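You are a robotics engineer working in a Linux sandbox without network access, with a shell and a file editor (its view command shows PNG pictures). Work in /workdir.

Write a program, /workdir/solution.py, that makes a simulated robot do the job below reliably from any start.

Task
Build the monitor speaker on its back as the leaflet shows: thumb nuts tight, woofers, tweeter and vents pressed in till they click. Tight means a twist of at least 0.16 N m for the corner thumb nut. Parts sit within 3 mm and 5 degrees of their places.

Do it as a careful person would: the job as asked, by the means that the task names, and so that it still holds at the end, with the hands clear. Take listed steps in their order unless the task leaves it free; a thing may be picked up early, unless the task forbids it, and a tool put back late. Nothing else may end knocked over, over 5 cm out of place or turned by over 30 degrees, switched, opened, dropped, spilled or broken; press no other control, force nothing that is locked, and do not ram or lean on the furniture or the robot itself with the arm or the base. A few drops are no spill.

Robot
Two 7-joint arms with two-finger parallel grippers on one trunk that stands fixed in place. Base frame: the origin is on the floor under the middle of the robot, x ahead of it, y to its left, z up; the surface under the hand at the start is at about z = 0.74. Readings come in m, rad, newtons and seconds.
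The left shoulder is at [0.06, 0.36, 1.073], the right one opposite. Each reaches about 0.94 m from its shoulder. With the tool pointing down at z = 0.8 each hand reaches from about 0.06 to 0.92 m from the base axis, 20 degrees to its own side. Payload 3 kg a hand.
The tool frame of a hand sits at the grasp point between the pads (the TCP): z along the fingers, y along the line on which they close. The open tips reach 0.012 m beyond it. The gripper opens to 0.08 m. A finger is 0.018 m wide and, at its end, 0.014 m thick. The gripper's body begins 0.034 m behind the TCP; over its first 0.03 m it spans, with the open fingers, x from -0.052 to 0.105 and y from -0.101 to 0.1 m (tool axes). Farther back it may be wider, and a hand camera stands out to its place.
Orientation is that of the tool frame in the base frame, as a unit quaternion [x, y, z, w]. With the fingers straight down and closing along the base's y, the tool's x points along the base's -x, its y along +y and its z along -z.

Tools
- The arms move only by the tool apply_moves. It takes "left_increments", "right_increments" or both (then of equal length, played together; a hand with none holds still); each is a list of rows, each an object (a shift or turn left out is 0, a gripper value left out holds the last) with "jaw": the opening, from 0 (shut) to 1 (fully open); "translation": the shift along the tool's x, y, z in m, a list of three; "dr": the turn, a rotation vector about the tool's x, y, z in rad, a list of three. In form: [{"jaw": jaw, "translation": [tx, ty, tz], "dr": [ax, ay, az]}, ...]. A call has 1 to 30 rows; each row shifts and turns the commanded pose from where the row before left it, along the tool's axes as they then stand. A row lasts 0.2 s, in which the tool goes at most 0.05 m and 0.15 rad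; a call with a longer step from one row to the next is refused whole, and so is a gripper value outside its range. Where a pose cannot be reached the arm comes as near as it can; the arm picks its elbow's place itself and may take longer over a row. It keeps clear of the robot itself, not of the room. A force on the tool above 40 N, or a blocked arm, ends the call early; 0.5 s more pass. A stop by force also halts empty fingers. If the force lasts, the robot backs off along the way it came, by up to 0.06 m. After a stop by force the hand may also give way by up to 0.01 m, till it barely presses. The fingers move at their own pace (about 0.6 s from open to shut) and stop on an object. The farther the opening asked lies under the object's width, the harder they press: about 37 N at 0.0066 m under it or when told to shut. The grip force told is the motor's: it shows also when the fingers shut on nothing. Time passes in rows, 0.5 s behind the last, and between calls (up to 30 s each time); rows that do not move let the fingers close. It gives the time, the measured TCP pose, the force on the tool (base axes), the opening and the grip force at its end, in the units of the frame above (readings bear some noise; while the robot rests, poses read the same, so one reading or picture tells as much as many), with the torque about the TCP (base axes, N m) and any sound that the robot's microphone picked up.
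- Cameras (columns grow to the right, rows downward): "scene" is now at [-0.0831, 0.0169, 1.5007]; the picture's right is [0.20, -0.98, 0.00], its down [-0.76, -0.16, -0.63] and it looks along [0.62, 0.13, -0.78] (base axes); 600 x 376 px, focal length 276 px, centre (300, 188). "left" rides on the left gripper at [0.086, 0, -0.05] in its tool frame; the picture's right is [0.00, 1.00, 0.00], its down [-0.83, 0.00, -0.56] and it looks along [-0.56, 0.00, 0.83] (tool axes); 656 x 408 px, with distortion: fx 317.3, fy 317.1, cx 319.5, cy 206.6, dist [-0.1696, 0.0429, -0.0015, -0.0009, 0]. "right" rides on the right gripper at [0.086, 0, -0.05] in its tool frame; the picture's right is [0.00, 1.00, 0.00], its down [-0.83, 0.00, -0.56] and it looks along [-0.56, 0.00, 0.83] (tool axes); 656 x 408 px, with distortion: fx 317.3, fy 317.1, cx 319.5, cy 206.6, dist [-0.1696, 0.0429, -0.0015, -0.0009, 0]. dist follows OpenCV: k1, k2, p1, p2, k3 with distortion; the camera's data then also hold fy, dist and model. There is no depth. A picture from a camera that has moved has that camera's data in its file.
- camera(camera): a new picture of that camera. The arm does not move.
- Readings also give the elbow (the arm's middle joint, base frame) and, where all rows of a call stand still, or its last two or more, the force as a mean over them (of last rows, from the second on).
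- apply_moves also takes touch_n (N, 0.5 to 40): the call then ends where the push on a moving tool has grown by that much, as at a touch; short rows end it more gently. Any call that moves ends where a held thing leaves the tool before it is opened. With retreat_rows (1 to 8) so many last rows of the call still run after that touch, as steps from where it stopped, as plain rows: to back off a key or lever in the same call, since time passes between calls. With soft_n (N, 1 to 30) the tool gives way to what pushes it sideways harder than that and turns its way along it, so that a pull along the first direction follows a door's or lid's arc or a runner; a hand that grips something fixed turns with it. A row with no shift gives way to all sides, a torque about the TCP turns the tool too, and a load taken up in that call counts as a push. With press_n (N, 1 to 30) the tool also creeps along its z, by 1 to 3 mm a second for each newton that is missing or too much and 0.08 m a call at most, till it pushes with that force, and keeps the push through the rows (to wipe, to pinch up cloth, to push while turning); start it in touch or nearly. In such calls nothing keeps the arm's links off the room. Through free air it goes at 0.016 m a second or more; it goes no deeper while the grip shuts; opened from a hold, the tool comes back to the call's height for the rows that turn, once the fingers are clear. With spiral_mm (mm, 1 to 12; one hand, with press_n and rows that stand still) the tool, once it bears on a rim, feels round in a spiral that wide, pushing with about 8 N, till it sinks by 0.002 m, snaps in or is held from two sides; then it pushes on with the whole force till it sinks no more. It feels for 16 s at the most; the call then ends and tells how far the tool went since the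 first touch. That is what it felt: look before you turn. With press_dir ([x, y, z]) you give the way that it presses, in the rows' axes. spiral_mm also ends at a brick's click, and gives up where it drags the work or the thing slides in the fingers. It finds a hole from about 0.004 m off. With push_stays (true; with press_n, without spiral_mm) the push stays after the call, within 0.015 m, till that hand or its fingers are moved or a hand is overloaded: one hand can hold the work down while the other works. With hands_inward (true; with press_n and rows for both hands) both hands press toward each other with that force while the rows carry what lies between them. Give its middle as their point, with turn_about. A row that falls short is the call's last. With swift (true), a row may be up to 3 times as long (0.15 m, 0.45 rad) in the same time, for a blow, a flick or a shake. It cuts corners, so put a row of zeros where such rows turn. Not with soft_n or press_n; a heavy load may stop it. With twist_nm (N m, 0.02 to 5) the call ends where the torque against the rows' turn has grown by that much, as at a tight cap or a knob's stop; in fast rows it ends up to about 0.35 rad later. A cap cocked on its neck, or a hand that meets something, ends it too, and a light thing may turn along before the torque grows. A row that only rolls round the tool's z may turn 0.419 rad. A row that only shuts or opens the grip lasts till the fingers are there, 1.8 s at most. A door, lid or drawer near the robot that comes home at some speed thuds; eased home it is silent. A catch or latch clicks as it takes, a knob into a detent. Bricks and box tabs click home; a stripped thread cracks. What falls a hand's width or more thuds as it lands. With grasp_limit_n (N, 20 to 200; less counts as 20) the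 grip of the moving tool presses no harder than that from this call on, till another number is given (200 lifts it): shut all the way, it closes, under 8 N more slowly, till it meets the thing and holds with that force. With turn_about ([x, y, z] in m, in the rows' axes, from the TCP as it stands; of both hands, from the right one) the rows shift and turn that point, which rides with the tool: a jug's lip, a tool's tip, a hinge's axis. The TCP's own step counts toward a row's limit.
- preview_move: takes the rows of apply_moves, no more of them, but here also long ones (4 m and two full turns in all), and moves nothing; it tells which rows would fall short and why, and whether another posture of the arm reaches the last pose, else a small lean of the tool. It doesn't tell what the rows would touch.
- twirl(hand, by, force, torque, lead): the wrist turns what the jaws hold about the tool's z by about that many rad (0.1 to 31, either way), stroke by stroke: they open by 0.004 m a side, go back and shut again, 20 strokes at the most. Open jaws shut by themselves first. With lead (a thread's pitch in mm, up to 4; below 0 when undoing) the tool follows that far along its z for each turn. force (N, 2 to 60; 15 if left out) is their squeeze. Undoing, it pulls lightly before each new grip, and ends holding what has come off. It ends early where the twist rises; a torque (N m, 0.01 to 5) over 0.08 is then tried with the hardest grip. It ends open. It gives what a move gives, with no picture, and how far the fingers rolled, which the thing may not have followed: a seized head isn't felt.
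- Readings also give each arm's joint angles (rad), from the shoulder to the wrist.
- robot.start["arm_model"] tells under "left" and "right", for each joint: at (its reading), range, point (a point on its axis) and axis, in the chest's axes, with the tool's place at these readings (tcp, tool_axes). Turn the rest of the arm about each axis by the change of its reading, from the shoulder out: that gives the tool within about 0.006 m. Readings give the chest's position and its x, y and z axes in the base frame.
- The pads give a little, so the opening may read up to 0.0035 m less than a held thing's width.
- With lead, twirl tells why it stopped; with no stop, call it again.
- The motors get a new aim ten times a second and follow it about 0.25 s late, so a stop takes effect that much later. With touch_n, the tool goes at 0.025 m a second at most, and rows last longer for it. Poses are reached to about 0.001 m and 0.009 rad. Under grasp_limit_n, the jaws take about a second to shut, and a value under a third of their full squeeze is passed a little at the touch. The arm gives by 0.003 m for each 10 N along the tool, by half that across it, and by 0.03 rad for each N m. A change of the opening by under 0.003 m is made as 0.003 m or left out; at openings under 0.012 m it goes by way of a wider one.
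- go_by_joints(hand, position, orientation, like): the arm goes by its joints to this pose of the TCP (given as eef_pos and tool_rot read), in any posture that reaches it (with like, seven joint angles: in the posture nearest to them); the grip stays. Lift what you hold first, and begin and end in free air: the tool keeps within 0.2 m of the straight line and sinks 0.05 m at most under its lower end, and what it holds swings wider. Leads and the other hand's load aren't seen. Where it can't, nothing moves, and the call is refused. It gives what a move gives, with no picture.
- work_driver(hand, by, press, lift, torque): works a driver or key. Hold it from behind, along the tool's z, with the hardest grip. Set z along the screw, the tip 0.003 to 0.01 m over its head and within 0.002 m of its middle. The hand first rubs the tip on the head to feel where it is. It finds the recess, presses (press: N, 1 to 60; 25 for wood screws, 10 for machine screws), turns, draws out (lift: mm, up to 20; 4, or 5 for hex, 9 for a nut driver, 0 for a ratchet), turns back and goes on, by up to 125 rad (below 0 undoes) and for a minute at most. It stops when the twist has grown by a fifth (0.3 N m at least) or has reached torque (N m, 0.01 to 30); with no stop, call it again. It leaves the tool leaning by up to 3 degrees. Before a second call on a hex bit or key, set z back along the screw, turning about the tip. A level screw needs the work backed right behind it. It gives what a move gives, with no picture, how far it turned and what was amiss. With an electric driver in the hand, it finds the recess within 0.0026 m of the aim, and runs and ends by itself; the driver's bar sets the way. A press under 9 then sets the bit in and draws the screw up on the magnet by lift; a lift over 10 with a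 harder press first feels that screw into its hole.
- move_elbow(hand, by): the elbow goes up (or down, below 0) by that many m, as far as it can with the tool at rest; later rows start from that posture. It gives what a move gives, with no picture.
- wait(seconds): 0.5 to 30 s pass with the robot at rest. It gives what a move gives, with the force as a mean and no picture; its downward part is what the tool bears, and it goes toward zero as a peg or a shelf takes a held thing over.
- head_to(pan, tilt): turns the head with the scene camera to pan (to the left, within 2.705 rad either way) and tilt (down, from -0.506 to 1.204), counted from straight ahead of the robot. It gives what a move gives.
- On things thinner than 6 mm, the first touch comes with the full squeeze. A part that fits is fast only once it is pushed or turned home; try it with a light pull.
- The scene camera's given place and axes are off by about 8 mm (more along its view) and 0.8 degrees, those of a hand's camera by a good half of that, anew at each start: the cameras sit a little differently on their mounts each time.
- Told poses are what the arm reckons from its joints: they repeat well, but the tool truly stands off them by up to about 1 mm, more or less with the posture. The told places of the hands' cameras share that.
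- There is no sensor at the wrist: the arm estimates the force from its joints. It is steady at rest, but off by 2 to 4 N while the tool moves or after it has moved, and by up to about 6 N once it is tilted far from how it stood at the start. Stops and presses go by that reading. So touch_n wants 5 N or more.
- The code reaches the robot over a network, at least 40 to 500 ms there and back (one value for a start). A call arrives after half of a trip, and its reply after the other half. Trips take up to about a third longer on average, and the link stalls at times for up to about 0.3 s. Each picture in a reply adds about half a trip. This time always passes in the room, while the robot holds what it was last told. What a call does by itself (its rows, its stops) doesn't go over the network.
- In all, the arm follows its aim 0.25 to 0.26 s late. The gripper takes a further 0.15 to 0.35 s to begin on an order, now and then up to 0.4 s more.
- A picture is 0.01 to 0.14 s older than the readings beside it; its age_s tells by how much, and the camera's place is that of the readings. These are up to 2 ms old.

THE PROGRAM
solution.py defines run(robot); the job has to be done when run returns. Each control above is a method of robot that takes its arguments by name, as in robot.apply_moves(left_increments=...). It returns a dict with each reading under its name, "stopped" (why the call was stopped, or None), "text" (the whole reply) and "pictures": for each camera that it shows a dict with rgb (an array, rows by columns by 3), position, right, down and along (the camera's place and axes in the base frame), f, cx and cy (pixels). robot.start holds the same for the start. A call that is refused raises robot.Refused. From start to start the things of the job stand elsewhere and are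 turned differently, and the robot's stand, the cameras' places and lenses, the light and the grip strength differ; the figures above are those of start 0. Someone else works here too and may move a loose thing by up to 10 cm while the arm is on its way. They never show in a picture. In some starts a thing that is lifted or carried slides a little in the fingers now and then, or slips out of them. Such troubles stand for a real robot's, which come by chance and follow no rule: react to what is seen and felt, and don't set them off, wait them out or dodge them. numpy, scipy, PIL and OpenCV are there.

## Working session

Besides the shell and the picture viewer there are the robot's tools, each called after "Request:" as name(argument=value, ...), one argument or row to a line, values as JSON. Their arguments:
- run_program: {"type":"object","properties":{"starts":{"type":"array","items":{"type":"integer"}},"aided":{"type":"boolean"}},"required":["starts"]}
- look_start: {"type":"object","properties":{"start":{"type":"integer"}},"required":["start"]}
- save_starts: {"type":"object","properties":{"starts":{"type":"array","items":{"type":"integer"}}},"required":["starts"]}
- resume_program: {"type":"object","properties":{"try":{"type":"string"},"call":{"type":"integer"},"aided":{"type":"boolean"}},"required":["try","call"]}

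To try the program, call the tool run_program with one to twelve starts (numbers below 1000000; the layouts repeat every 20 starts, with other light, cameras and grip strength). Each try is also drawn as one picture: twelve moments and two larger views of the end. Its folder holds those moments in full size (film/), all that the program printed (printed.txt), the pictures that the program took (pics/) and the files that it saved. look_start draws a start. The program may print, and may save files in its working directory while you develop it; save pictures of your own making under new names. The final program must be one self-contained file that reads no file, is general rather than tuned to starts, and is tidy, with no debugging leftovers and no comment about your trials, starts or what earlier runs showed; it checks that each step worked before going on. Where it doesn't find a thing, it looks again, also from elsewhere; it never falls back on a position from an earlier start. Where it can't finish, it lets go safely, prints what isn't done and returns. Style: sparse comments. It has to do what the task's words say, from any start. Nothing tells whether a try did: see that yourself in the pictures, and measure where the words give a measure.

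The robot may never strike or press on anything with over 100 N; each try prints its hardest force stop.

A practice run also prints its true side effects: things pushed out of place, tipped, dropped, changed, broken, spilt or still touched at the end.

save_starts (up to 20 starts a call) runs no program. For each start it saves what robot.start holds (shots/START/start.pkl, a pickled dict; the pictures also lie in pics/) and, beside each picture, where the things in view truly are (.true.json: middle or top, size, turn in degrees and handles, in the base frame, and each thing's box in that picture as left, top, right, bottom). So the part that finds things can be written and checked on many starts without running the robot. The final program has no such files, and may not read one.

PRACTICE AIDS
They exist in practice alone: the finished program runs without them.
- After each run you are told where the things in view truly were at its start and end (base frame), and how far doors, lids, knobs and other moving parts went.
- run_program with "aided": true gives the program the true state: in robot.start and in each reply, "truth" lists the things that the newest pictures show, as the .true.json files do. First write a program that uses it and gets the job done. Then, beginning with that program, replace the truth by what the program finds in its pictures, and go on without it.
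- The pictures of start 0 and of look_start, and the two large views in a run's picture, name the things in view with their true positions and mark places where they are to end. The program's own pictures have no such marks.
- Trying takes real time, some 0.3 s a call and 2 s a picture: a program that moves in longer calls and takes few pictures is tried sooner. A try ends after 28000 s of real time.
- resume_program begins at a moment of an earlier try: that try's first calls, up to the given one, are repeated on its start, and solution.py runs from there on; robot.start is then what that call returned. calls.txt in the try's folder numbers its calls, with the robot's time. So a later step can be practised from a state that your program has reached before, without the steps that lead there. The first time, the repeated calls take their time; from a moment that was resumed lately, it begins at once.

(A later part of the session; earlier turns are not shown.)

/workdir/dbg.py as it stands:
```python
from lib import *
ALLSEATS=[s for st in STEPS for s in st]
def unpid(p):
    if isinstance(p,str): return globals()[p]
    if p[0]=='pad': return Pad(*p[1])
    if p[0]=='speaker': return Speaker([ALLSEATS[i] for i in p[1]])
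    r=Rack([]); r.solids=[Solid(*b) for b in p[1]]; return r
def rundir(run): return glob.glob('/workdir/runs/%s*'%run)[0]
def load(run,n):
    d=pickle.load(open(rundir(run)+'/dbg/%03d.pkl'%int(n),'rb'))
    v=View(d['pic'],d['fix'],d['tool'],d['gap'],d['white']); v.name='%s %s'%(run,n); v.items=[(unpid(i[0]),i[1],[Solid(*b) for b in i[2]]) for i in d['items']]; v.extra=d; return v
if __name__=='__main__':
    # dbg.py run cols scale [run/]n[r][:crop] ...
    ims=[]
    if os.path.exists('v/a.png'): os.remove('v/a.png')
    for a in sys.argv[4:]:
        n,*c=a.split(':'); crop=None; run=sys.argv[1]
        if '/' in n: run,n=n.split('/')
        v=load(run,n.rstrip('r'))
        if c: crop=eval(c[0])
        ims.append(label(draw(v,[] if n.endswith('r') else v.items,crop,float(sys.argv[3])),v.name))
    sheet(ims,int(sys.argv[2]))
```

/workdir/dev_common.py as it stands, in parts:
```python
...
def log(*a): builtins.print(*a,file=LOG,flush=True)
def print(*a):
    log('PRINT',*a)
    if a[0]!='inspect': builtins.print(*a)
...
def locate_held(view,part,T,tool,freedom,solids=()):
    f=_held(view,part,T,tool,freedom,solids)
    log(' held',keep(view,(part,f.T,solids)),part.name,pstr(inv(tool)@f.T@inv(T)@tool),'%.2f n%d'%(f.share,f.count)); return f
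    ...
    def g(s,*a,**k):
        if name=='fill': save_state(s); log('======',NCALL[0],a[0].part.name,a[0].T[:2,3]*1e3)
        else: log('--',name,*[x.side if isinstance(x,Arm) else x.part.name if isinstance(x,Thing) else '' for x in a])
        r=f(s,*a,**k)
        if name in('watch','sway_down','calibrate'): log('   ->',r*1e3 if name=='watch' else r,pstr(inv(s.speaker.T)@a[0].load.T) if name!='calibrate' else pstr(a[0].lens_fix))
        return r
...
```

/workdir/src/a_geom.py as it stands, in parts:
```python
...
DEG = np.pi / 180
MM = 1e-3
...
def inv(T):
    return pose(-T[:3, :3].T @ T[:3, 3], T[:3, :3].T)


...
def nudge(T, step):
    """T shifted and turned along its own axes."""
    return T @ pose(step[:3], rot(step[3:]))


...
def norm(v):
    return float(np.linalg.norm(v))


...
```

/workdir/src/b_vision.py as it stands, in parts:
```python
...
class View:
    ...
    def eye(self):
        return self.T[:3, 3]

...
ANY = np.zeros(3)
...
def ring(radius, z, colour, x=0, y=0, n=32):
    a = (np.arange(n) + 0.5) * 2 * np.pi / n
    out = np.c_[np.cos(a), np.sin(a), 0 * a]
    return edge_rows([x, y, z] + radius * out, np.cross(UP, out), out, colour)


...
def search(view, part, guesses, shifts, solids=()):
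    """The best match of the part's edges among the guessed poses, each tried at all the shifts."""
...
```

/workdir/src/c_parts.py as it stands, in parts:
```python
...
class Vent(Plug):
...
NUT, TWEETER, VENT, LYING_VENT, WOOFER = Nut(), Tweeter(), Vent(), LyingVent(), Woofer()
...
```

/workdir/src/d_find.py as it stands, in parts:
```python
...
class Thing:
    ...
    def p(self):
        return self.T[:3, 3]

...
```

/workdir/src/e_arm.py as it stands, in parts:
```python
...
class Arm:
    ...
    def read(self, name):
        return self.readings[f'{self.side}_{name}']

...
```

View /workdir/v/a.png

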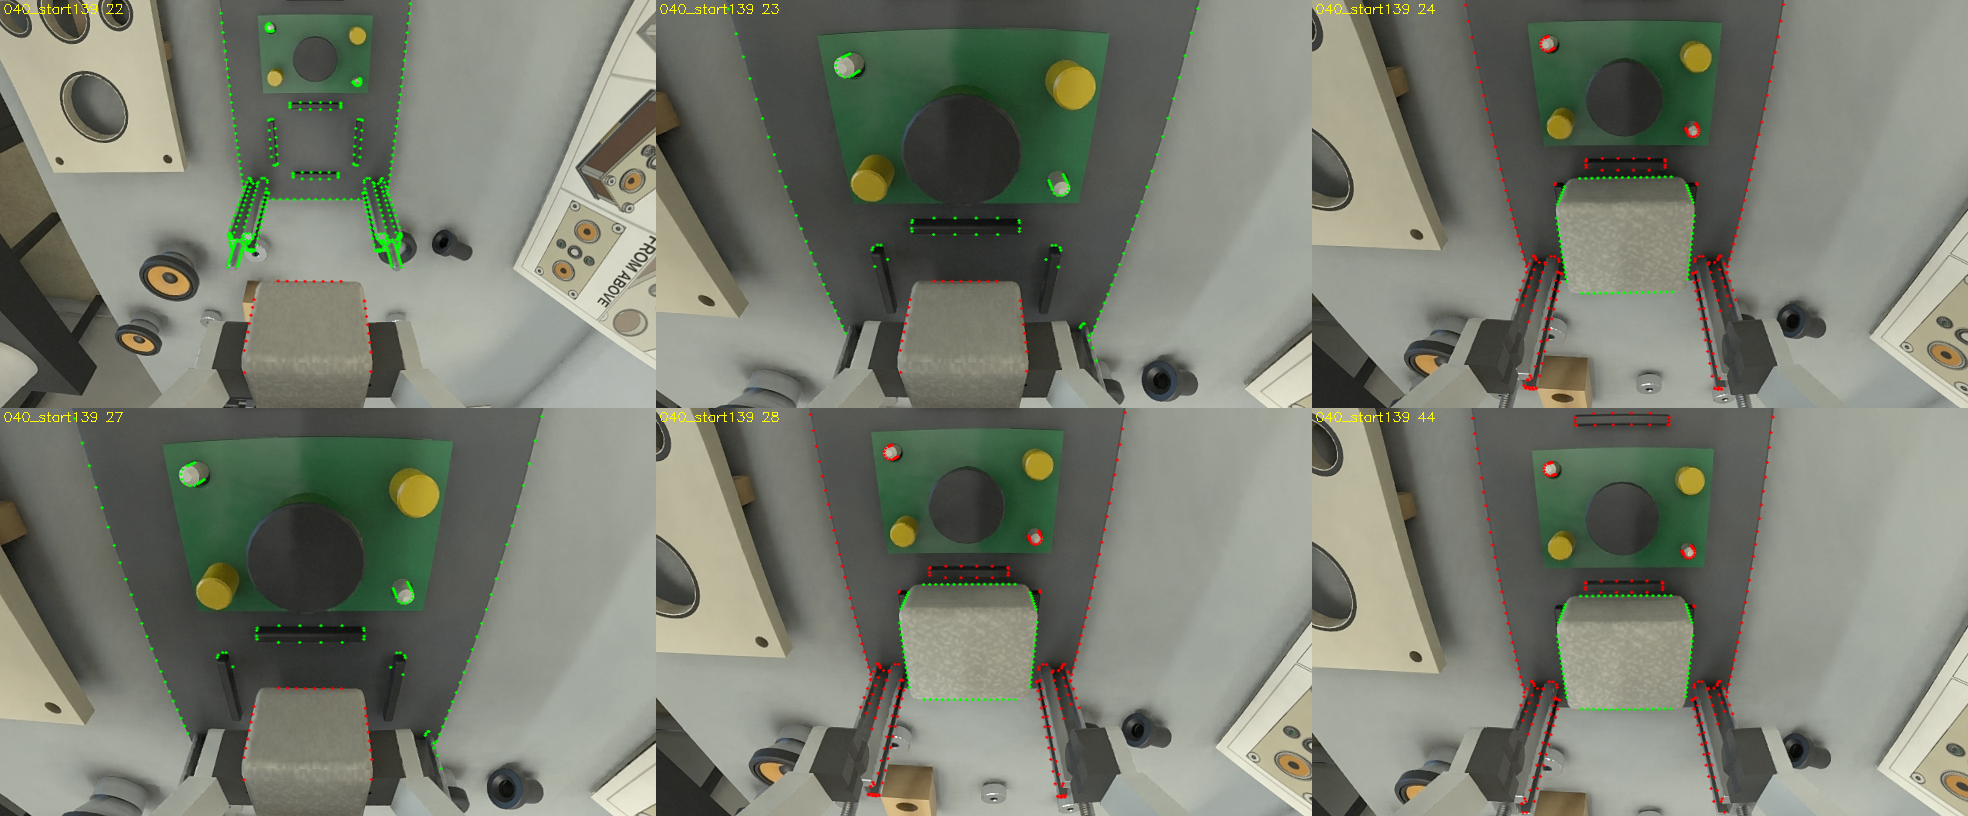

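```bash
cd /workdir && cat > t_k2.py <<'E'
import re,sys,glob,numpy as np
for f in sorted(sum((glob.glob('runs/%s*/log.txt'%p) for p in sys.argv[1:]),[])):
    L=open(f).read().split('\n')
    for i,l in enumerate(L):
        if l.startswith('PRINT inspect damping'):
            k=max(j for j in range(i) if L[j].startswith('-- pick'))
            seg=L[k:i]; mv=[s for s in seg if s.startswith('  #')]
            num=lambda s:[float(x) for x in re.findall(r'-?\d+\.?\d*',s)]
            rel=mv[-2]; m=re.search(r'\[(.*?)\] (\S+) \[.*?g(\S+)',rel); p=num(m[1]); yaw=float(m[2])
            loc=[s for s in seg if s.startswith(' loc') and 'pad' in s]; d=num(loc[-1].split('pad')[1])
            c,s=np.cos(np.radians(yaw)),np.sin(np.radians(yaw))
            held=[x.split('pad')[1] for x in seg if x.startswith(' held')]
            print(f.split('/')[1][-3:],rel.split()[2],'g',m[3],'z',p[2],'yaw',yaw,'off along/across %.1f %.1f'%(c*d[0]+s*d[1],-s*d[0]+c*d[1]),'lift',l.split(']')[1].split()[0],'|',re.sub(' +',' ',held[-1]))
E
python t_k2.py 040; diff <(cat src_bak_031/g_job.py) src/g_job.py | grep -n -i "pad" 
```

```text
130 l g 57.9 z 773.0 yaw -63.2 off along/across 0.7 -0.2 lift 0.4 |  [0.2 0.6 0.7] [-0. 0. 0.] 1.00 n34
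130 l g 58.0 z 773.1 yaw -62.9 off along/across 0.5 -0.8 lift 0.3 |  [ 0.3 0.1 -0. ] [0. 0. 0.2] 1.00 n35
131 l g 58.6 z 774.2 yaw -96.8 off along/across -0.2 0.6 lift 0.4 |  [0.2 0.5 0.1] [-0.1 0.1 0.1] 0.69 n27
131 r g 57.6 z 773.6 yaw 82.7 off along/across -0.4 0.5 lift 0.5 |  [ 0. 0.2 -0.9] [-0.1 0. 0.2] 0.70 n21
132 r g 58.5 z 773.4 yaw 6.7 off along/across -1.1 0.8 lift 0.5 |  [0.1 0. 0.9] [-0. 0.1 0. ] 0.79 n22
132 r g 65.9 z 771.6 yaw 96.6 off along/across 0.2 -0.8 lift 1.1 |  [0.1 0. 0.1] [-0. 0.1 0.1] 0.91 n21
133 l g 58.0 z 775.8 yaw 1.3 off along/across -0.3 -0.1 lift 0.3 |  [ 0.1 -0. -0.4] [ 0.1 0.2 -0.2] 0.90 n27
133 l g 66.4 z 788.4 yaw -88.5 off along/across -1.7 -0.5 lift 5.3 |  [ 0.2 -0.2 0.2] [ 0.1 0.2 -0.2] 0.97 n31
133 r g 65.6 z 773.2 yaw 90.9 off along/across 0.1 -0.3 lift 0.7 |  [ 0.1 -0. -0. ] [-0.1 -0. 0. ] 1.00 n31
134 l g 57.5 z 772.0 yaw -105.8 off along/across 0.7 0.1 lift 0.6 |  [0.3 0.1 0.3] [-0. 0.1 0.1] 1.00 n34
134 l g 58.5 z 773.5 yaw 73.7 off along/across 0.1 -0.3 lift 0.4 |  [ 0. 0.2 -0.5] [-0.1 0. 0.1] 0.97 n38
135 l g 66.1 z 778.5 yaw -94.5 off along/across 1.6 0.5 lift 5.8 |  [ 0.2 0.1 -0.1] [ 0. 0. -0.2] 0.97 n29
135 r g 66.0 z 774.5 yaw 85.8 off along/across 1.0 -0.7 lift 0.6 |  [ 1.7 0.2 -1.1] [ 0. -3.7 -0. ] 0.94 n31
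135 l g 66.0 z 773.4 yaw -92.6 off along/across 1.8 -0.1 lift 0.4 |  [ 1.5 0.3 -1.3] [-0.1 1.9 0.4] 1.00 n38
136 l g 58.2 z 775.7 yaw -71.6 off along/across 0.3 0.5 lift 1.0 |  [ 1.1 -0.2 -0.1] [ 0. -3.7 -0.1] 0.87 n26
136 r g 58.6 z 773.4 yaw 108.2 off along/across 0.0 0.0 lift 0.4 |  [-0.4 0.1 0.6] [0. 0.1 0.1] 0.86 n25
137 l g 58.2 z 775.2 yaw -0.7 off along/across 1.4 -0.4 lift 0.6 |  [-0. 0. -0.1] [ 0.1 0.3 -0.1] 1.00 n42
137 l g 65.8 z 774.2 yaw -90.6 off along/across 0.7 -0.3 lift 0.5 |  [ 0.2 0.4 -0.2] [ 0.1 -0.2 -0. ] 0.92 n35
138 l g 58.1 z 774.7 yaw 1.0 off along/across 1.2 -0.2 lift 0.5 |  [-0.1 -0.8 -0. ] [-0.1 -0.2 -0.2] 1.00 n30
138 l g 66.0 z 777.8 yaw 91.6 off along/across 1.8 -0.1 lift 5.7 |  [0.1 0. 0.5] [-0. 0.1 0.1] 1.00 n24
138 l g 66.0 z 776.3 yaw 91.4 off along/across 2.1 -0.5 lift 5.6 |  [ 0.1 -0.1 0.1] [ 0.1 0. -0.1] 0.96 n23
138 l g 66.3 z 777.4 yaw 91.7 off along/across 1.2 -0.2 lift 5.8 |  [ 0.1 -0. -0.2] [0. 0.1 0. ] 1.00 n24
138 l g 66.0 z 776.2 yaw 91.1 off along/across 2.1 -0.6 lift 5.7 |  [ 0. 0.4 -0.1] [ 0.1 -0.1 -0. ] 1.00 n26
138 l g 66.0 z 773.4 yaw 91.5 off along/across -0.1 1.0 lift 0.7 |  [ 0.1 -0.1 0.4] [0. 0.1 0. ] 1.00 n24
139 l g 66.1 z 778.7 yaw -87.2 off along/across 2.2 0.1 lift 5.7 |  [0.1 0. 0.4] [0. 0.1 0.1] 0.83 n20
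139 l g 65.8 z 778.6 yaw -87.5 off along/across 1.6 0.2 lift 5.7 |  [ 0.1 0.2 -0.1] [-0.1 0.1 0.1] 1.00 n24
139 l g 66.1 z 778.2 yaw -87.0 off along/across 1.4 0.1 lift 5.5 |  [ 0.1 0.2 -0.5] [-0. 0.1 0.1] 1.00 n24
139 l g 66.1 z 778.4 yaw -87.4 off along/across 1.5 -0.0 lift 5.7 |  [-0. 0.7 -0.3] [-0.1 -0. 0.1] 1.00 n24
139 l g 65.8 z 778.1 yaw -87.2 off along/across 2.7 0.1 lift 5.6 |  [ 0. -0.1 -0.5] [ 0.1 0. -0. ] 1.00 n23
139 l g 66.1 z 775.7 yaw -87.4 off along/across -0.0 0.8 lift 0.6 |  [-0.1 0.2 -0.2] [0. 0.1 0.1] 0.91 n31
139 l g 57.4 z 774.8 yaw 2.6 off along/across -0.9 0.2 lift 0.5 |  [ 0.2 0.1 -1.3] [ 0. -5.9 0.1] 0.79 n22
```

```bash
cd /workdir && cat dev_drop.py | head -40; grep -n -B14 -A3 "fingers missed" runs/040_start132/log.txt | cut -c1-260; grep -n -B16 -A3 "PRINT.*did not get to it" runs/040_start133/log.txt | cut -c1-220
```

```text
# practice only: lets go of each part once on its way
DROP=dict(left=None,seats=None,lo=0.0)
_fill2,_play2=Job.fill,Arm.play
def fill2(j,seat):
    if seat in j.filled: return
    k=ALLSEATS.index(seat); DROP['left']=None
    if k>DROP.get('last',99): raise Hopeless('end of test')
    if DROP['seats'] is None or k in DROP['seats']: DROP['left']=np.random.uniform(DROP['lo'],1)
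    DROP['seat']=seat; DROP['on']=False; DROP['n']=0
    try: _fill2(j,seat)
    except Trouble as t:
        builtins.print('GIVEN UP',seat.part.name)
        if k<9: raise
        j.loose=[t for t in j.loose if t.state=='resting']
def play2(a,rows,**o):
    if a.load and DROP['left'] is not None and 'press_n' not in o and 'translation' in rows[0] and a.load.part is not LYING_VENT:
        j=JOB[0]; goal=j.place(DROP['seat'])[:3,3]+[0,0,a.grip.T[2,3]+(DROP['seat'].part.rim*MM+0.01)]
        if not DROP['on']:
            p=a.aim[:3,3]; DROP['on']=True; DROP['way']=DROP['left']*(max(0,SAFE-p[2])+norm(goal[:2]-p[:2])*0.6+max(0,SAFE-goal[2]))
        for i,r in enumerate(rows):
            t=r.get('translation',[0,0,0]); DROP['way']-=np.hypot(0.6*norm(t[:2]),t[2])
            if DROP['way']<0:
                DROP['left']=None; rows=[dict(x) for x in rows[:i+3]]; i=max(0,i-1); rows[i]['jaw']=min(1,(a.grip.width+0.006)/0.08); rows+=[{},{}]; log('PRINT drop'); break
    return _play2(a,rows,**o)
Job.fill,Arm.play=fill2,play2
def print(*a): log('PRINT',*a)
724-  #535 1200s r x3  [604.5  37.6 870.4] 80.5 [-0.  1. -0.] g21.5 0N m0.15 J0.3,-0.2 
725-  #536 1201s r x1 touch=9 [605.9  37.5 883.4] 80.5 [-1.  1. -2.] g21.5 0N m0.30 J0.3,-0.2 
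726-====== 536 bass vent [  0. -36.]
727--- relay bass vent 
728--- pick right bass vent 
729-  #537 1203s r x2  [605.9  37.1 930.6] 80.5 [ 1.  1. -2.] g21.5 0N m0.30 J0.3,-0.2 
730-  #538 1205s r x6  [ 502.8 -173.4  930.5] 90.5 [ 0.  0. -0.] g57.7 0N m0.25 J0.3,-0.0 
731-  #539 1210s r x3 touch=12 [ 502.3 -173.1  800.3] 90.5 [-0.  1.  1.] g57.7 0N m0.22 J0.2,-0.2 
732- loc 84 bass vent [-0.4  -0.02  0.  ] [-0.   -0.    0.27] 0.90 n60
733-  #541 1212s r x1 touch=12 [ 501.4 -173.1  775.1] 90.5 [ 0.  1. -0.] g57.7 0N m0.43 J0.2,-0.3 
734-  #542 1213s r x1  [ 502.6 -173.3  775.2] 90.5 [ 0.  1. -0.] g57.7 0N m0.34 J0.2,-0.3 
735-  #543 1214s r x5 touch=8 [ 502.4 -173.6  754.6] 90.5 [-1.  1.  1.] g57.7 0N m0.41 J0.2,-0.3 
736-  #544 1216s r x1 grasp=200 [ 502.4 -173.6  754.6] 90.5 [-1.  1.  1.] g15.5 44N m0.43 J0.2,-0.3 
737-  #545 1218s r x1  [ 502.4 -173.7  754.6] 90.5 [-1.  1.  1.] g58.1 0N m0.44 J0.2,-0.3 
738:PRINT bass vent: the fingers missed the bass vent
739--- relay bass vent 
740--- pick right bass vent 
741-  #546 1220s r x4  [ 503.3 -173.9  930.4] 90.5 [-0.  1. -1.] g58.1 0N m0.21 J0.4,-0.0 
842-  #596 1482s r x3 touch=12 [468.6 -59.7 800. ] -0.0 [0. 2. 0.] g33.8 0N m0.14 J0.1,-0.1 
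843- loc 92 bass vent [-1.35 -1.27  0.  ] [-0.   -0.   -1.28] 0.97 n66
844-  #598 1485s r x1 touch=12 [467.4 -61.6 775.2] -1.0 [-1. -1. -1.] g33.8 0N m0.17 J0.1,-0.2 
845-  #599 1486s r x1  [467.7 -61.4 775. ] -1.5 [-1. -1. -1.] g33.8 0N m0.14 J0.1,-0.2 
846-  #600 1488s r x5 touch=8 [467.7 -61.3 754.7] -1.5 [-1.  1.  0.] g33.8 0N m0.07 J0.1,-0.2 
847-  #601 1489s r x1 grasp=200 [467.7 -61.5 754.7] -1.5 [-1.  1.  0.] g15.8 30N m0.07 J0.1,-0.2 
848-  #602 1491s r x3  [467.3 -61.6 784.4] -1.5 [ 1.  1. -1.] g15.8 29N m0.10 J0.1,-0.2 
849--- hand_over right  
850-  #603 1492s r x4  [467.4 -61.2 930.2] -1.5 [ 0.  0. -2.] g15.8 29N m0.10 J0.2,-0.0 
851-  #604 1496s r x17  [449.8 -10.9 961.1] 89.6 [ 0.  2. -1.] g15.8 29N m0.13 J0.3,1.3 
852-  #605 1501s l x17  [ 447.1   58.8 1034. ] -90.8 [ 1.  1. -1.] g42.0 0N m0.02 J-0.1,1.0 
853-  #606 1503s l x1 touch=10 [ 446.6   29.4 1000.2] -90.6 [ 1.  1. -1.] g42.0 0N m0.14 J-0.0,1.1 
854- held 93 bass vent [-1.3 -0.6  1.6] [0.  0.5 0.4] 0.83 n35
855-  #608 1506s l x1 touch=8 [447.4  14.7 980.9] -91.2 [3. 0. 0.] g42.0 0N m0.00 J-0.0,1.2 
856-  #609 1507s l x1 touch=8 [447.3  14.9 981. ] -91.1 [ 3.  0. -0.] g42.0 0N m-0.01 J-0.0,1.2 
857-  #610 1508s l x3  [ 447.7   48.6 1017.4] -91.1 [ 1. -0. -2.] g42.0 0N m-0.08 J-0.0,1.1 
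858:PRINT bass vent: the other hand did not get to it
859--- set_down right 
860-  #611 1512s l x17  [ 300.3  600.9 1049.7] -0.5 [-0.  1.  2.] g42.0 0N m-0.10 J-0.2,-0.1 
861-  #612 1515s r x9  [455.  -49.3 930.8] 60.0 [-0.  0. -1.] g15.8 29N m0.21 J0.3,-0.0 
```

```bash
cd /workdir && sed -n 861,925p runs/040_start133/log.txt | cut -c1-170 | grep -v "^  #.* x[1-3] "; grep -n "40 N\|above\|force" runs/040_start132/log.txt | cut -c1-300 | grep -v "twirl" | head
```

```text
  #612 1515s r x9  [455.  -49.3 930.8] 60.0 [-0.  0. -1.] g15.8 29N m0.21 J0.3,-0.0 
  #613 1522s r x4 touch=12 [454.5 -49.  784.7] 60.1 [-1.  1. -1.] g15.8 29N m0.14 J0.2,-0.2 
  #616 1526s r x5 touch=7 [454.6 -49.5 754.3] 60.1 [-0.  0.  0.] g15.8 29N m0.14 J0.1,-0.2 stopped in row 5: TOUCH
-- pick right bass vent 
  #619 1531s r x4  [455.8 -49.2 930. ] 60.1 [ 1.  2. -0.] g25.8 0N m0.17 J0.3,-0.0 
 loc 94 bass vent [-0.93 -0.03  0.  ] [-0.    0.    0.72] 0.94 n63
  #626 1545s r x5 touch=8 [453.  -49.7 754.5] 60.6 [ 2. -0. -3.] g33.8 0N m0.34 J0.2,-0.3 
-- hand_over right  
  #629 1549s r x4  [453.  -49.4 929.6] 60.6 [ 1.  1. -1.] g15.8 29N m0.03 J0.3,-0.0 
  #630 1552s r x9  [450.6 -11.4 960.1] 90.0 [-1. -2. -1.] g15.8 29N m0.04 J0.4,1.3 
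  #631 1556s l x17  [ 445.3   57.6 1031.3] -90.5 [ 1.  2. -0.] g42.0 0N m-0.07 J-0.1,1.0 
 held 95 bass vent [-2.   0.   2.4] [-0.1  0.5  0.9] 0.76 n34
  #640 1573s r x17  [ 298.9 -599.5 1050.9] 0.0 [-2.  2. -2.] g25.8 0N m0.20 J0.0,0.0 
-- approach left 
  #641 1577s l x17  [610.8  92.5 929.8] -0.7 [-0.  1.  0.] g23.6 29N m-0.13 J-0.4,0.2 
 held 96 bass vent [ 0.1  0.6 -0.1] [-0.6 -0.6  0. ] 0.90 n46
 loc 96 speaker frame [-0.44  1.02  0.52] [0.   0.   0.61] 0.99 n185
-- aim_at left   
 held 97 bass vent [-0.3  0.   0.4] [ 0.5  0.9 -0. ] 0.90 n46
 loc 97 speaker frame [0.26 0.   0.22] [0. 0. 0.] 0.92 n156
-- sway_down left   
  #649 1591s l x24 touch=7 [610.3  94.4 866.9] -0.1 [-1. -0.  2.] g23.6 29N m0.02 J-0.3,0.2 
   -> True [  0.2 -35.8  87.3] [-0.1  0.2 89.8]
  #650 1593s l x5 touch=7 [609.6  94.2 845.7] -0.1 [-2.  1.  1.] g23.6 29N m0.03 J-0.3,0.3 
-- press_home left bass vent 
 loc 98 bass vent [-1.65 -0.04  2.67] [-0.09 -0.51 -0.  ] 1.00 n32
PRINT inspect bass vent [ 1.6  0.   2.7  0.1  0.5 -0. ] 2.8 1.0 32
  #657 1602s l x8 press=14 [609.5  94.  853.8] -0.1 [-3.  3. 15.] g9.2 0N m0.05 J-0.3,0.3 
  #658 1604s l x8 press=26 [609.4  94.4 852.9] -0.1 [-10.   7.  27.] g9.2 0N m0.01 J-0.3,0.3 heard: snap
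====== 660 bass vent [ 0. 36.]
-- pick left bass vent 
  #662 1612s l x15  [ 354.8 -278.5  930.5] -114.2 [1. 1. 2.] g34.2 0N m-0.03 J0.1,-0.1 
 loc 99 bass vent [0.22 0.08 0.  ] [-0.    0.    0.26] 0.95 n63
811:  #603 1324s l x1  [640.4  42.  845.9] -175.1 [ 1. -2.  0.] g34.4 0N m0.11 J0.1,-0.1 stopped in row 1: the force on the tool passed its limit at 40 N (the readings are from after the stop)
```

```bash
cd /workdir && sed -n 785,835p runs/040_start132/log.txt | cut -c1-200; sed -n 925,960p runs/040_start133/log.txt | cut -c1-170 | grep -v "^  #.* x[1-3] "
```

```text
  #583 1288s l x17  [ 451.1   58.7 1032.6] -89.5 [ 1. -0. -4.] g42.2 0N m-0.10 J0.2,1.1 
  #584 1290s l x1 touch=10 [451.7  28.9 998.2] -89.2 [ 2. -0. -3.] g42.2 0N m-0.21 J0.2,1.2 
 held 90 bass vent [-2.8  0.7  1.8] [-0.   2.2 -0.4] 0.67 n29
  #586 1292s l x1 touch=8 [452.1  12.8 979. ] -89.2 [ 3. -1. -2.] g42.2 0N m-0.23 J0.3,1.2 
  #587 1293s l x1 touch=8 [452.1  12.8 979.4] -89.2 [ 3. -2. -3.] g42.2 0N m-0.23 J0.3,1.2 
  #588 1294s l x1 grasp=200 [450.9  12.4 979.5] -89.6 [ 1. -1. -2.] g23.7 44N m-0.28 J0.3,1.2 
  #589 1295s r x1  [450.3 -11.6 961. ] 90.0 [-1.  2. -3.] g25.5 0N m0.08 J1.5,1.1 
  #590 1296s r x3  [450.6 -44.2 999.1] 90.0 [-1.  2. -2.] g25.5 0N m0.10 J2.0,0.8 
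  #591 1300s r x17  [ 302.4 -600.2 1052.7] 0.0 [0. 2. 0.] g25.5 0N m0.33 J2.1,-0.9 
  #592 1302s r move_elbow by=0.3 [ 302.8 -599.4 1052.6] 0.2 [0. 1. 0.] g25.5 0N m0.33 J2.2,-0.8 
  #593 1307s r go_by_joints  [ 300.1 -599.9 1050.2] -0.1 [ 0.  1. -1.] g25.5 0N m0.11 J0.0,0.0 
-- approach left 
  #594 1311s l x16  [642.9  44.1 929.9] -174.2 [ 1. -1. -1.] g23.7 43N m0.04 J0.1,-0.1 
 held 91 bass vent [0.8 0.2 0.4] [0.3 2.7 0. ] 0.78 n38
 loc 91 speaker frame [-0.26 -0.51  0.39] [ 0.    0.   -0.55] 0.97 n174
-- aim_at left   
  #596 1314s l x2 touch=12 [642.7  42.7 885.1] -174.7 [ 1. -0. -0.] g23.7 43N m0.03 J0.1,-0.1 
 held 92 bass vent [ 1.6 -0.2 -1.5] [-0.3 -5.1 -0. ] 0.84 n41
 loc 92 speaker frame [ 0.3  -0.17  0.47] [ 0.    0.   -0.05] 0.95 n146
  #598 1315s l x1 touch=12 [640.5  41.6 875.7] -174.6 [ 2. -1. -0.] g23.7 43N m0.08 J0.1,-0.1 
  #599 1316s l x1  [640.6  42.4 875.8] -175.1 [ 1. -3. -1.] g23.7 43N m0.06 J0.1,-0.1 
  #600 1316s l x1  [639.5  41.2 875.6] -175.2 [ 1. -1. -1.] g23.7 44N m0.04 J0.1,-0.1 
-- sway_down left   
  #601 1322s l x24 touch=7 [640.1  42.1 865.9] -175.1 [ 0. -1. -1.] g23.7 43N m0.08 J0.1,-0.1 
   -> True [  1.  -36.7  87.7] [  0.2   0.1 -89.9]
  #602 1323s l x5 touch=7 [640.3  41.8 845.9] -175.1 [ 1. -1.  3.] g23.7 43N m0.17 J0.1,-0.1 
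  #603 1324s l x1  [640.4  42.  845.9] -175.1 [ 1. -2.  0.] g34.4 0N m0.11 J0.1,-0.1 stopped in row 1: the force on the tool passed its limit at 40 N (the readings are from after the stop)
  #604 1325s l x3  [640.5  41.2 875.7] -175.1 [ 0. -1. -2.] g31.4 0N m0.10 J0.1,-0.1 
-- press_home left bass vent 
 loc 93 bass vent [ 1.62  0.68 -0.67] [0.51 0.4  0.  ] 0.61 n14
PRINT inspect bass vent [ 1.7  0.5 -0.7  0.5  0.4  0. ] -0.5 0.61 14
  #606 1326s l x1 touch=12 [642.5  40.9 865.9] -175.2 [ 0. -1.  0.] g10.4 0N m0.16 J0.1,-0.1 
  #607 1327s l x1 touch=12 [642.4  41.2 861.8] -175.1 [-0. -1. -1.] g10.4 0N m0.23 J0.1,-0.1 
  #608 1328s l x1  [642.2  41.7 861.5] -175.1 [ 0. -2.  1.] g10.4 0N m0.19 J0.1,-0.1 
  #609 1329s l x2 touch=7 [642.3  41.7 854.8] -175.1 [-1. -2. -0.] g10.4 0N m0.19 J0.1,-0.1 stopped in row 2: TOUCH
  #610 1332s l x8 press=14 [642.7  41.5 854.5] -175.2 [-6.  2. 14.] g10.4 0N m0.18 J0.1,-0.1 
  #611 1334s l x8 press=26 [642.8  41.7 853.9] -175.2 [-10.   6.  26.] g10.4 0N m0.14 J0.1,-0.1 heard: snap | 
  #612 1335s l x3  [642.6  42.2 869.5] -175.1 [ 0. -2. -2.] g10.4 0N m0.12 J0.1,-0.1 
  #613 1336s l x1 touch=9 [642.7  41.5 883.5] -175.1 [-0. -0. -2.] g10.4 0N m0.08 J0.1,-0.1 
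====== 613 bass vent [ 0. 36.]
-- pick left bass vent 
  #614 1337s l x2  [642.9  41.2 930.3] -175.1 [ 2. -1. -1.] g10.4 0N m0.09 J0.2,-0.1 
  #615 1340s l x11  [ 494.  -162.9  930.2] -88.7 [ 1. -1. -0.] g34.4 0N m0.04 J-0.0,0.0 
  #616 1346s l x3 touch=12 [ 494.1 -163.2  800. ] -89.0 [ 2. -2.  0.] g34.4 0N m0.07 J0.0,-0.0 
 loc 94 bass vent [-0.54  0.07  0.  ] [ 0.   0.  -0.5] 0.94 n62
  #618 1347s l x1 touch=12 [ 493.2 -162.9  774.5] -89.5 [ 1. -2.  1.] g34.4 0N m-0.02 J0.0,-0.0 
  #619 1348s l x1  [ 493.9 -163.3  774.7] -89.5 [ 1. -2.  0.] g34.4 0N m-0.02 J0.0,-0.0 
  #620 1349s l x1  [ 494.  -163.2  774.8] -89.5 [ 1. -1.  0.] g34.4 0N m-0.02 J0.0,-0.0 
  #621 1350s l x1  [ 493.1 -162.1  774.6] -89.5 [ 2. -1. -0.] g34.4 0N m0.01 J-0.0,0.0 
  #622 1351s l x5 touch=8 [ 493.6 -162.2  755. ] -89.5 [ 1. -3. -1.] g34.4 0N m0.08 J-0.0,0.0 
  #623 1352s l x1 grasp=200 [ 493.4 -162.3  755. ] -89.5 [ 1. -3. -1.] g15.5 43N m0.08 J-0.0,0.0 
 loc 99 bass vent [0.22 0.08 0.  ] [-0.    0.    0.26] 0.95 n63
  #669 1626s l x5 touch=8 [ 353.8 -277.7  754.5] -114.0 [-0.  1.  1.] g34.2 0N m0.02 J0.1,-0.1 
-- hand_over left  
  #672 1630s l x4  [ 353.3 -277.1  930.4] -113.9 [-1.  1.  0.] g16.0 29N m-0.08 J0.1,-0.1 
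  #673 1633s l x9  [450.4  12.7 960.1] -89.9 [ 2. -0. -2.] g16.0 29N m-0.02 J0.3,1.3 
  #674 1638s r x17  [ 449.6  -56.9 1032.7] 89.9 [-2.  1.  0.] g41.8 0N m0.07 J0.3,1.1 
 held 100 bass vent [ 3.2 -0.1 -2.6] [-0.1  1.5  1.2] 0.45 n18
  #682 1653s l x17  [ 300.3  600.8 1048.3] 0.1 [-0. -0.  1.] g25.8 0N m-0.05 J-0.0,-0.0 
-- approach right 
  #683 1657s r x17  [537.9  94.6 930.2] 179.9 [-0.  1. -0.] g24.2 29N m0.18 J0.3,-0.2 
 held 101 bass vent [ 6.1  0.1 -1. ] [-0.4 -9.7  0. ] 0.81 n38
 loc 101 speaker frame [-0.03 -0.46  0.09] [ 0.    0.   -0.61] 0.99 n175
-- aim_at right   
 held 102 bass vent [-1.2 -0.1 -2. ] [ 0.2  4.8 -0. ] 0.78 n38
 loc 102 speaker frame [0.15 0.01 0.05] [ 0.    0.   -0.01] 0.98 n176
-- sway_down right   
  #691 1668s r x24 touch=7 [536.   94.9 870.8] 179.8 [-2.  1.  1.] g24.2 29N m0.10 J0.2,-0.3 stopped in row 8: TOUCH
  #692 1672s r x18 press=6 [537.6  95.7 870. ] 179.8 [-1. -1.  8.] g24.0 29N m0.14 J0.2,-0.3 
  #693 1677s r x18 press=6 [537.4  95.4 869.5] 179.8 [ 0. -1.  6.] g23.8 29N m0.16 J0.2,-0.3 
```

```bash
cd /workdir && sed -n 961,1020p runs/040_start133/log.txt | cut -c1-170 | grep -v "^  #.* x[1-3] "; python dbg.py 040_start133 3 2 100:180,150,480,408 101:180,150,480,408 102:180,150,480,408 95:180,150,480,408 96:180,150,480,408 97:180,150,480,408
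```

```text
   -> False [ 0.7 32.6 94.5] [ -0.1   0.  -89.7]
-- approach right 
 held 103 bass vent [-0.6 -0.1 -1.6] [ 0.2 -5.3  0. ] 0.75 n36
 loc 103 speaker frame [ 0.08 -0.03 -0.04] [0.   0.   0.02] 0.98 n187
-- aim_at right   
 held 104 bass vent [-1.1  0.2  1.6] [0.2 0.8 0. ] 0.75 n36
 loc 104 speaker frame [-0.11  0.16 -0.1 ] [ 0.  0. -0.] 0.98 n168
-- sway_down right   
  #704 1691s r x24 touch=7 [535.6  95.8 869.8] 179.7 [0. 2. 3.] g23.8 29N m0.14 J0.2,-0.4 stopped in row 6: TOUCH
  #705 1695s r x18 press=6 [536.1  96.2 869.6] 179.7 [0. 0. 6.] g23.8 29N m0.20 J0.2,-0.4 
  #706 1700s r x18 press=6 [536.1  95.6 869.4] 179.5 [1. 0. 7.] g23.6 29N m0.13 J0.2,-0.4 
   -> False [ 0.6 35.6 94.3] [ -0.1   0.  -89.9]
-- approach right 
PRINT bass vent: its seat is out of reach
-- set_down right 
  #709 1704s r x4  [456.  -40.3 927. ] -179.8 [-0.  2. -1.] g23.6 29N m0.21 J0.3,-0.2 
  #713 1714s r x5 touch=7 [455.9 -39.4 776.3] -179.8 [-1.  0.  1.] g23.6 29N m0.16 J0.0,-0.6 stopped in row 5: TOUCH
-- pick right bass vent 
  #718 1724s r x17  [458.8 -40.8 929.9] 59.7 [-1.  1. -1.] g41.6 0N m0.05 J0.2,-0.0 
 loc 105 bass vent [-2.03 -0.56  0.  ] [0. 0. 0.] 0.86 n54
  #725 1737s r x5 touch=8 [457.7 -40.4 779. ] 60.3 [1. 1. 0.] g41.6 0N m0.06 J0.1,-0.1 
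-- approach right 
  #729 1744s r x8  [538.2  94.2 930.1] -0.3 [-0.  1. -3.] g23.6 29N m0.13 J0.1,-0.0 
 held 106 bass vent [ 0.9 -0.6 -0.9] [-0.3 -0.6 -0. ] 0.86 n42
 loc 106 speaker frame [ 0.02 -0.05  0.17] [ 0.    0.   -0.11] 0.99 n179
-- aim_at right   
 held 107 bass vent [-0.6 -0.3  0.5] [ 0.1 -0.2 -0. ] 0.76 n38
 loc 107 speaker frame [-0.02 -0.39  0.09] [ 0.    0.   -0.07] 0.93 n138
-- sway_down right   
  #737 1757s r x24 touch=7 [539.4  95.8 866.8] -0.6 [-0.  1. -2.] g23.6 29N m0.12 J0.1,-0.1 
```

View /workdir/v/a.png

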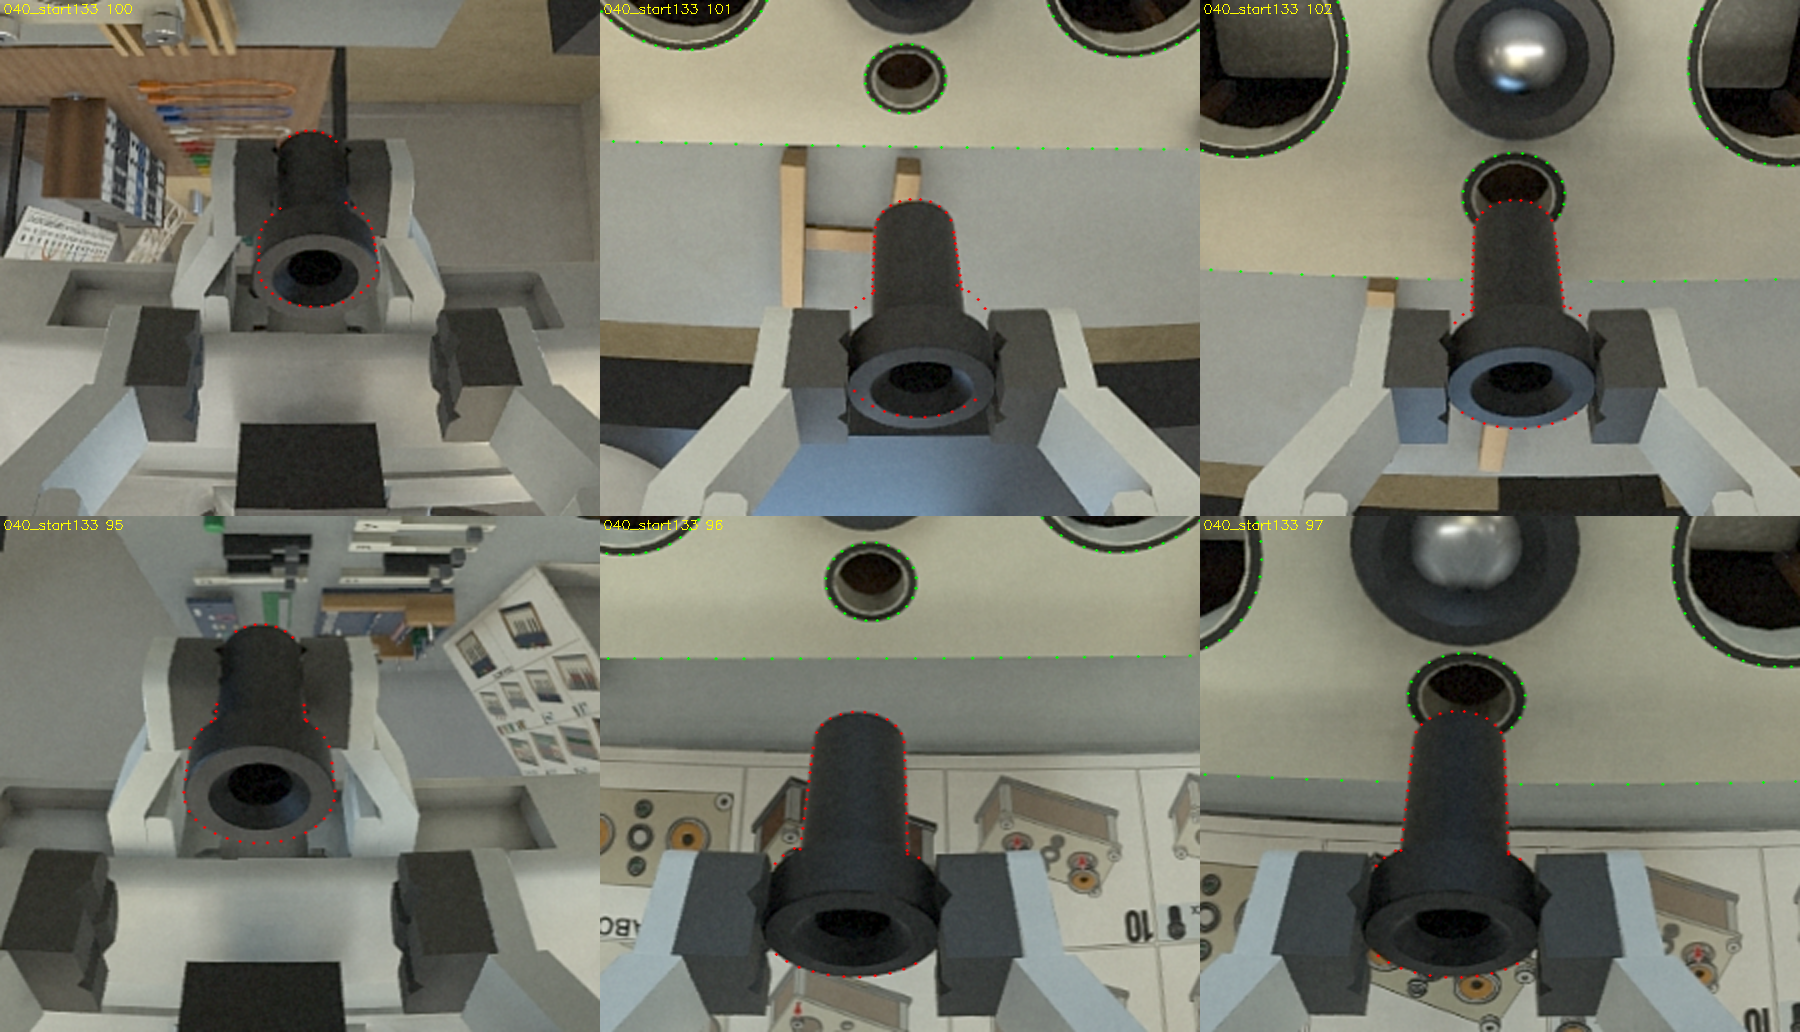

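```bash
cd /workdir && cat lib.py | head -30; cat > t_k3.py <<'E'
from dbg import *
import re
from multiprocessing import Pool
OLD=Vent.edges
def mk(r,crease):
    def edges(s,eye):
        e=OLD(s,eye)
        if r and eye[2]>0.045 and norm(eye)<0.17:
            rim=ring(12.1,37.7,ANY)
            e=np.vstack([e,ring(r,37.7,ANY,n=24)]+[rim[rim[:,6:8]@eye[:2]>12.1*MM]]*crease)
        return e
    return edges
def cases(pats):
    for f in sorted(sum((glob.glob('runs/%s*/log.txt'%p) for p in pats),[])):
        L=open(f).read().split('\n')
        for i,l in enumerate(L):
            if l.startswith('-- hand_over'):
                h=[int(x.split()[1]) for x in L[i:i+40] if x.startswith(' held') and 'vent' in x]
                if len(h)>=3: yield f.split('/')[1],h[:3]
def one(c):
    run,h=c; out=[]
    for r,crease in CFG:
        Vent.edges=mk(r,crease); res=[]
        for n in h[1:]:
            v=load(run,n)
            for d in ([0]*6,[2*MM,0,2*MM,0,3*DEG,0],[-2*MM,0,1*MM,0,-3*DEG,0]):
                T=nudge(v.tool,d)@inv(VENT.grips[12].T)
                f=locate_held(v,VENT,T,v.tool,VENT.in_hand); L=inv(v.tool)@f.T
                res.append([L[0,3]/MM,L[2,3]/MM,np.arcsin(L[0,2])/DEG,f.share])
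        out.append(np.array(res))
    return run,h,out
CFG=[(0,0),(8.2,0),(8.2,1),(7.8,1),(8.6,1)]
if __name__=='__main__':
    with Pool(2) as P: R=P.map(one,list(cases(sys.argv[1:])))
    for k,c in enumerate(CFG):
        A=np.array([o[k] for _,_,o in R]); print(c,'mean',A.mean((0,1)).round(2),'spread',A.std(1).mean(0).round(2),'worst',np.ptp(A,axis=1).max(0).round(1),'between',A.mean(1).std(0).round(2))
    for run,h,o in R:
        if np.ptp(o[0][:,0])>1.5 or np.ptp(o[2][:,0])>1.5: print(run,h,o[0][:,0].round(1),o[2][:,0].round(1),o[2][:,3].round(2))
E
OMP_NUM_THREADS=1 python t_k3.py 040 027
```

```text
import glob,pickle,os,sys
for f in sorted(glob.glob('/workdir/src/*.py')): exec(compile(open(f).read(),f,'exec'))
np.set_printoptions(precision=2,suppress=True,linewidth=170)
DATA=sorted(glob.glob('/workdir/runs/00[67]_*/data.pkl'))
def draw(view,items,crop=None,sc=3,gamma=0.7):
    """items: list of (part,T[,solids])"""
    im=(255*(view.rgb/255)**gamma).astype(np.uint8)
    U=[placed_edges(view,it[0],it[1],it[2] if len(it)>2 else ())[1] for it in items]
    allu=np.vstack(U) if U else np.zeros((0,2))
    if crop is None: x0,y0,x1,y1=0,0,*view.size
    elif np.isscalar(crop):
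        c=((allu.min(0)+allu.max(0))/2).astype(int) if len(allu) else view.size//2
        x0,y0=np.clip(c-crop//2,0,view.size-crop); x1,y1=x0+crop,y0+crop
    else: x0,y0,x1,y1=crop
    im=cv2.resize(im[y0:y1,x0:x1],None,fx=sc,fy=sc,interpolation=cv2.INTER_CUBIC)
    for k,u in enumerate(U):
        for p in u: cv2.circle(im,tuple(np.round(((p-[x0,y0]+.5)*sc-.5)*16).astype(int)),14,[(255,0,0),(0,255,0),(255,0,255),(0,255,255)][k%4],-1,cv2.LINE_AA,4)
    return im
def sheet(ims,cols,name='v/a.png'):
    H=max(i.shape[0] for i in ims);W=max(i.shape[1] for i in ims)
    ims=[cv2.copyMakeBorder(i,0,H-i.shape[0],0,W-i.shape[1],0) for i in ims]
    while len(ims)%cols: ims.append(0*ims[0])
    cv2.imwrite('/workdir/'+name,np.vstack([np.hstack(ims[i:i+cols]) for i in range(0,len(ims),cols)])[:,:,::-1])
def label(im,t):
    cv2.putText(im,t,(3,13),0,0.45,(255,255,0),1); return im
def truth(d,name): return [t for t in d['truth'] if t['name']==name]
def dataset(f):
    d=pickle.load(open(f,'rb')); fx=pickle.load(open(f.replace('data.pkl','fix.pkl'),'rb'))
    d['name']=f.split('/')[-2][9:]
    for v in d['views']: v['view']=View(v['pic'],fx[v['side']],v['tool'],v['gap'],fx.get(v['side']+'_white'))
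(0, 0) mean [ 0.33 38.7   0.6   0.84] spread [0.59 0.93 0.85 0.06] worst [ 6.  15.  13.3  0.3] between [1.24 1.69 1.21 0.09]
(8.2, 0) mean [ 0.65 38.11 -0.11  0.8 ] spread [0.33 0.26 0.2  0.04] worst [3.3 1.6 2.5 0.2] between [1.16 1.41 1.02 0.09]
(8.2, 1) mean [ 0.65 38.2  -0.36  0.77] spread [0.42 0.3  0.27 0.04] worst [5.9 4.6 6.8 0.3] between [1.19 1.4  1.03 0.08]
(7.8, 1) mean [ 0.67 38.19 -0.07  0.69] spread [0.56 0.55 0.64 0.04] worst [10.4 12.8  7.4  0.2] between [1.17 1.37 0.89 0.08]
(8.6, 1) mean [ 0.44 38.58 -0.8   0.75] spread [0.46 0.46 0.33 0.04] worst [ 5.9 14.1  6.5  0.4] between [1.22 1.45 0.97 0.08]
027_start121 [90, 91, 92] [ 0.7  1.2  0.3 -4.1 -1.2 -4. ] [ 1.5  1.6  1.4 -1.  -0.9 -1. ] [0.82 0.82 0.8  0.74 0.74 0.75]
027_start122 [91, 92, 93] [ 0.1  0.1  0.1  1.2  3.1 -2.9] [ 0.3  0.3  0.3 -0.3 -2.2 -3.4] [0.74 0.74 0.71 0.58 0.62 0.6 ]
027_start124 [91, 92, 93] [-0.3 -0.2 -0.3 -0.2 -2.5 -0.2] [ 0.1  0.  -0.  -0.1 -0.1 -0.1] [0.87 0.87 0.85 0.87 0.87 0.87]
027_start126 [90, 91, 92] [ 0.8  0.8  0.8  1.4 -1.6  1.3] [1.1 1.1 1.  1.5 1.5 1.4] [0.73 0.74 0.71 0.56 0.56 0.54]
027_start128 [95, 96, 97] [ 0.8  0.9  0.8  0.6 -1.7  0.6] [1.  1.1 1.  0.7 0.6 0.6] [0.72 0.73 0.75 0.65 0.66 0.64]
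027_start129 [95, 96, 97] [ 0.6  0.6  0.6 -2.2  2.4 -2.2] [ 0.8  0.8  0.8  0.   0.1 -2.2] [0.78 0.76 0.76 0.7  0.71 0.78]
040_start131 [94, 95, 96] [0.7 0.7 0.7 0.6 0.7 0.6] [0.9 0.9 0.8 0.8 6.5 0.6] [0.65 0.65 0.63 0.44 0.31 0.52]
040_start132 [90, 91, 92] [ 2.1 -1.7 -1.7 -0.1 -0.1 -0.1] [1.3 1.8 0.9 0.  0.1 0. ] [0.77 0.73 0.76 0.83 0.84 0.86]
040_start132 [95, 96, 97] [ 2.2  2.4  2.1  1.7  1.7 -0.3] [ 2.6  2.6  2.6  1.7  1.7 -0.9] [0.86 0.85 0.85 0.74 0.71 0.73]
040_start133 [100, 101, 102] [0.1 3.9 4.  1.9 1.9 1.8] [2.1 2.1 2.1 2.3 2.3 2.1] [0.85 0.84 0.85 0.9  0.88 0.9 ]
040_start134 [98, 99, 100] [-0.5 -0.5 -0.5 -0.6 -0.6 -0.6] [-0.2  1.3 -0.3 -0.5 -0.5 -0.5] [0.84 0.77 0.82 0.71 0.69 0.69]
040_start137 [89, 90, 91] [-0.5  2.8 -0.6  0.5  5.  -0.9] [-0.3 -0.3 -0.4 -0.7 -0.6 -0.7] [0.71 0.75 0.71 0.52 0.51 0.54]
040_start139 [113, 114, 115] [-1.6 -1.7 -1.7  2.  -1.4 -1.7] [1.1 1.1 1.1 1.6 1.6 1.6] [0.83 0.83 0.82 0.83 0.83 0.83]
```

```bash
cd /workdir && sed -i 's/rim=ring(12.1,37.7,ANY)/rim=ring(12.1,37.7,LIGHT)/; s/ring(r,37.7,ANY,n=24)/ring(abs(r),37.7,DARK if r<0 else ANY,n=24)/; s/^CFG=.*/CFG=[(8.2,0),(-8.2,0),(-8.2,1),(-8.05,0),(-8.35,0),(8.2,1)]/; s/^    for run,h,o in R:/    for run,h,o in []:/' t_k3.py; OMP_NUM_THREADS=1 python t_k3.py 040 027
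```

```text
(8.2, 0) mean [ 0.65 38.11 -0.11  0.8 ] spread [0.33 0.26 0.2  0.04] worst [3.3 1.6 2.5 0.2] between [1.16 1.41 1.02 0.09]
(-8.2, 0) mean [ 0.58 38.18 -0.25  0.75] spread [0.32 0.25 0.18 0.04] worst [3.6 1.8 1.7 0.2] between [1.19 1.43 1.02 0.08]
(-8.2, 1) mean [ 0.56 38.23 -0.4   0.71] spread [0.34 0.25 0.22 0.04] worst [3.9 1.8 2.5 0.2] between [1.2  1.42 0.99 0.09]
(-8.05, 0) mean [ 0.61 38.08  0.05  0.76] spread [0.3  0.27 0.21 0.04] worst [3.5 1.8 1.8 0.2] between [1.21 1.43 1.02 0.08]
(-8.35, 0) mean [ 0.51 38.3  -0.56  0.73] spread [0.38 0.29 0.19 0.03] worst [3.7 3.2 1.9 0.2] between [1.18 1.46 1.01 0.07]
(8.2, 1) mean [ 0.65 38.18 -0.28  0.75] spread [0.4  0.29 0.27 0.04] worst [6.4 4.6 8.6 0.3] between [1.18 1.39 1.02 0.09]
```

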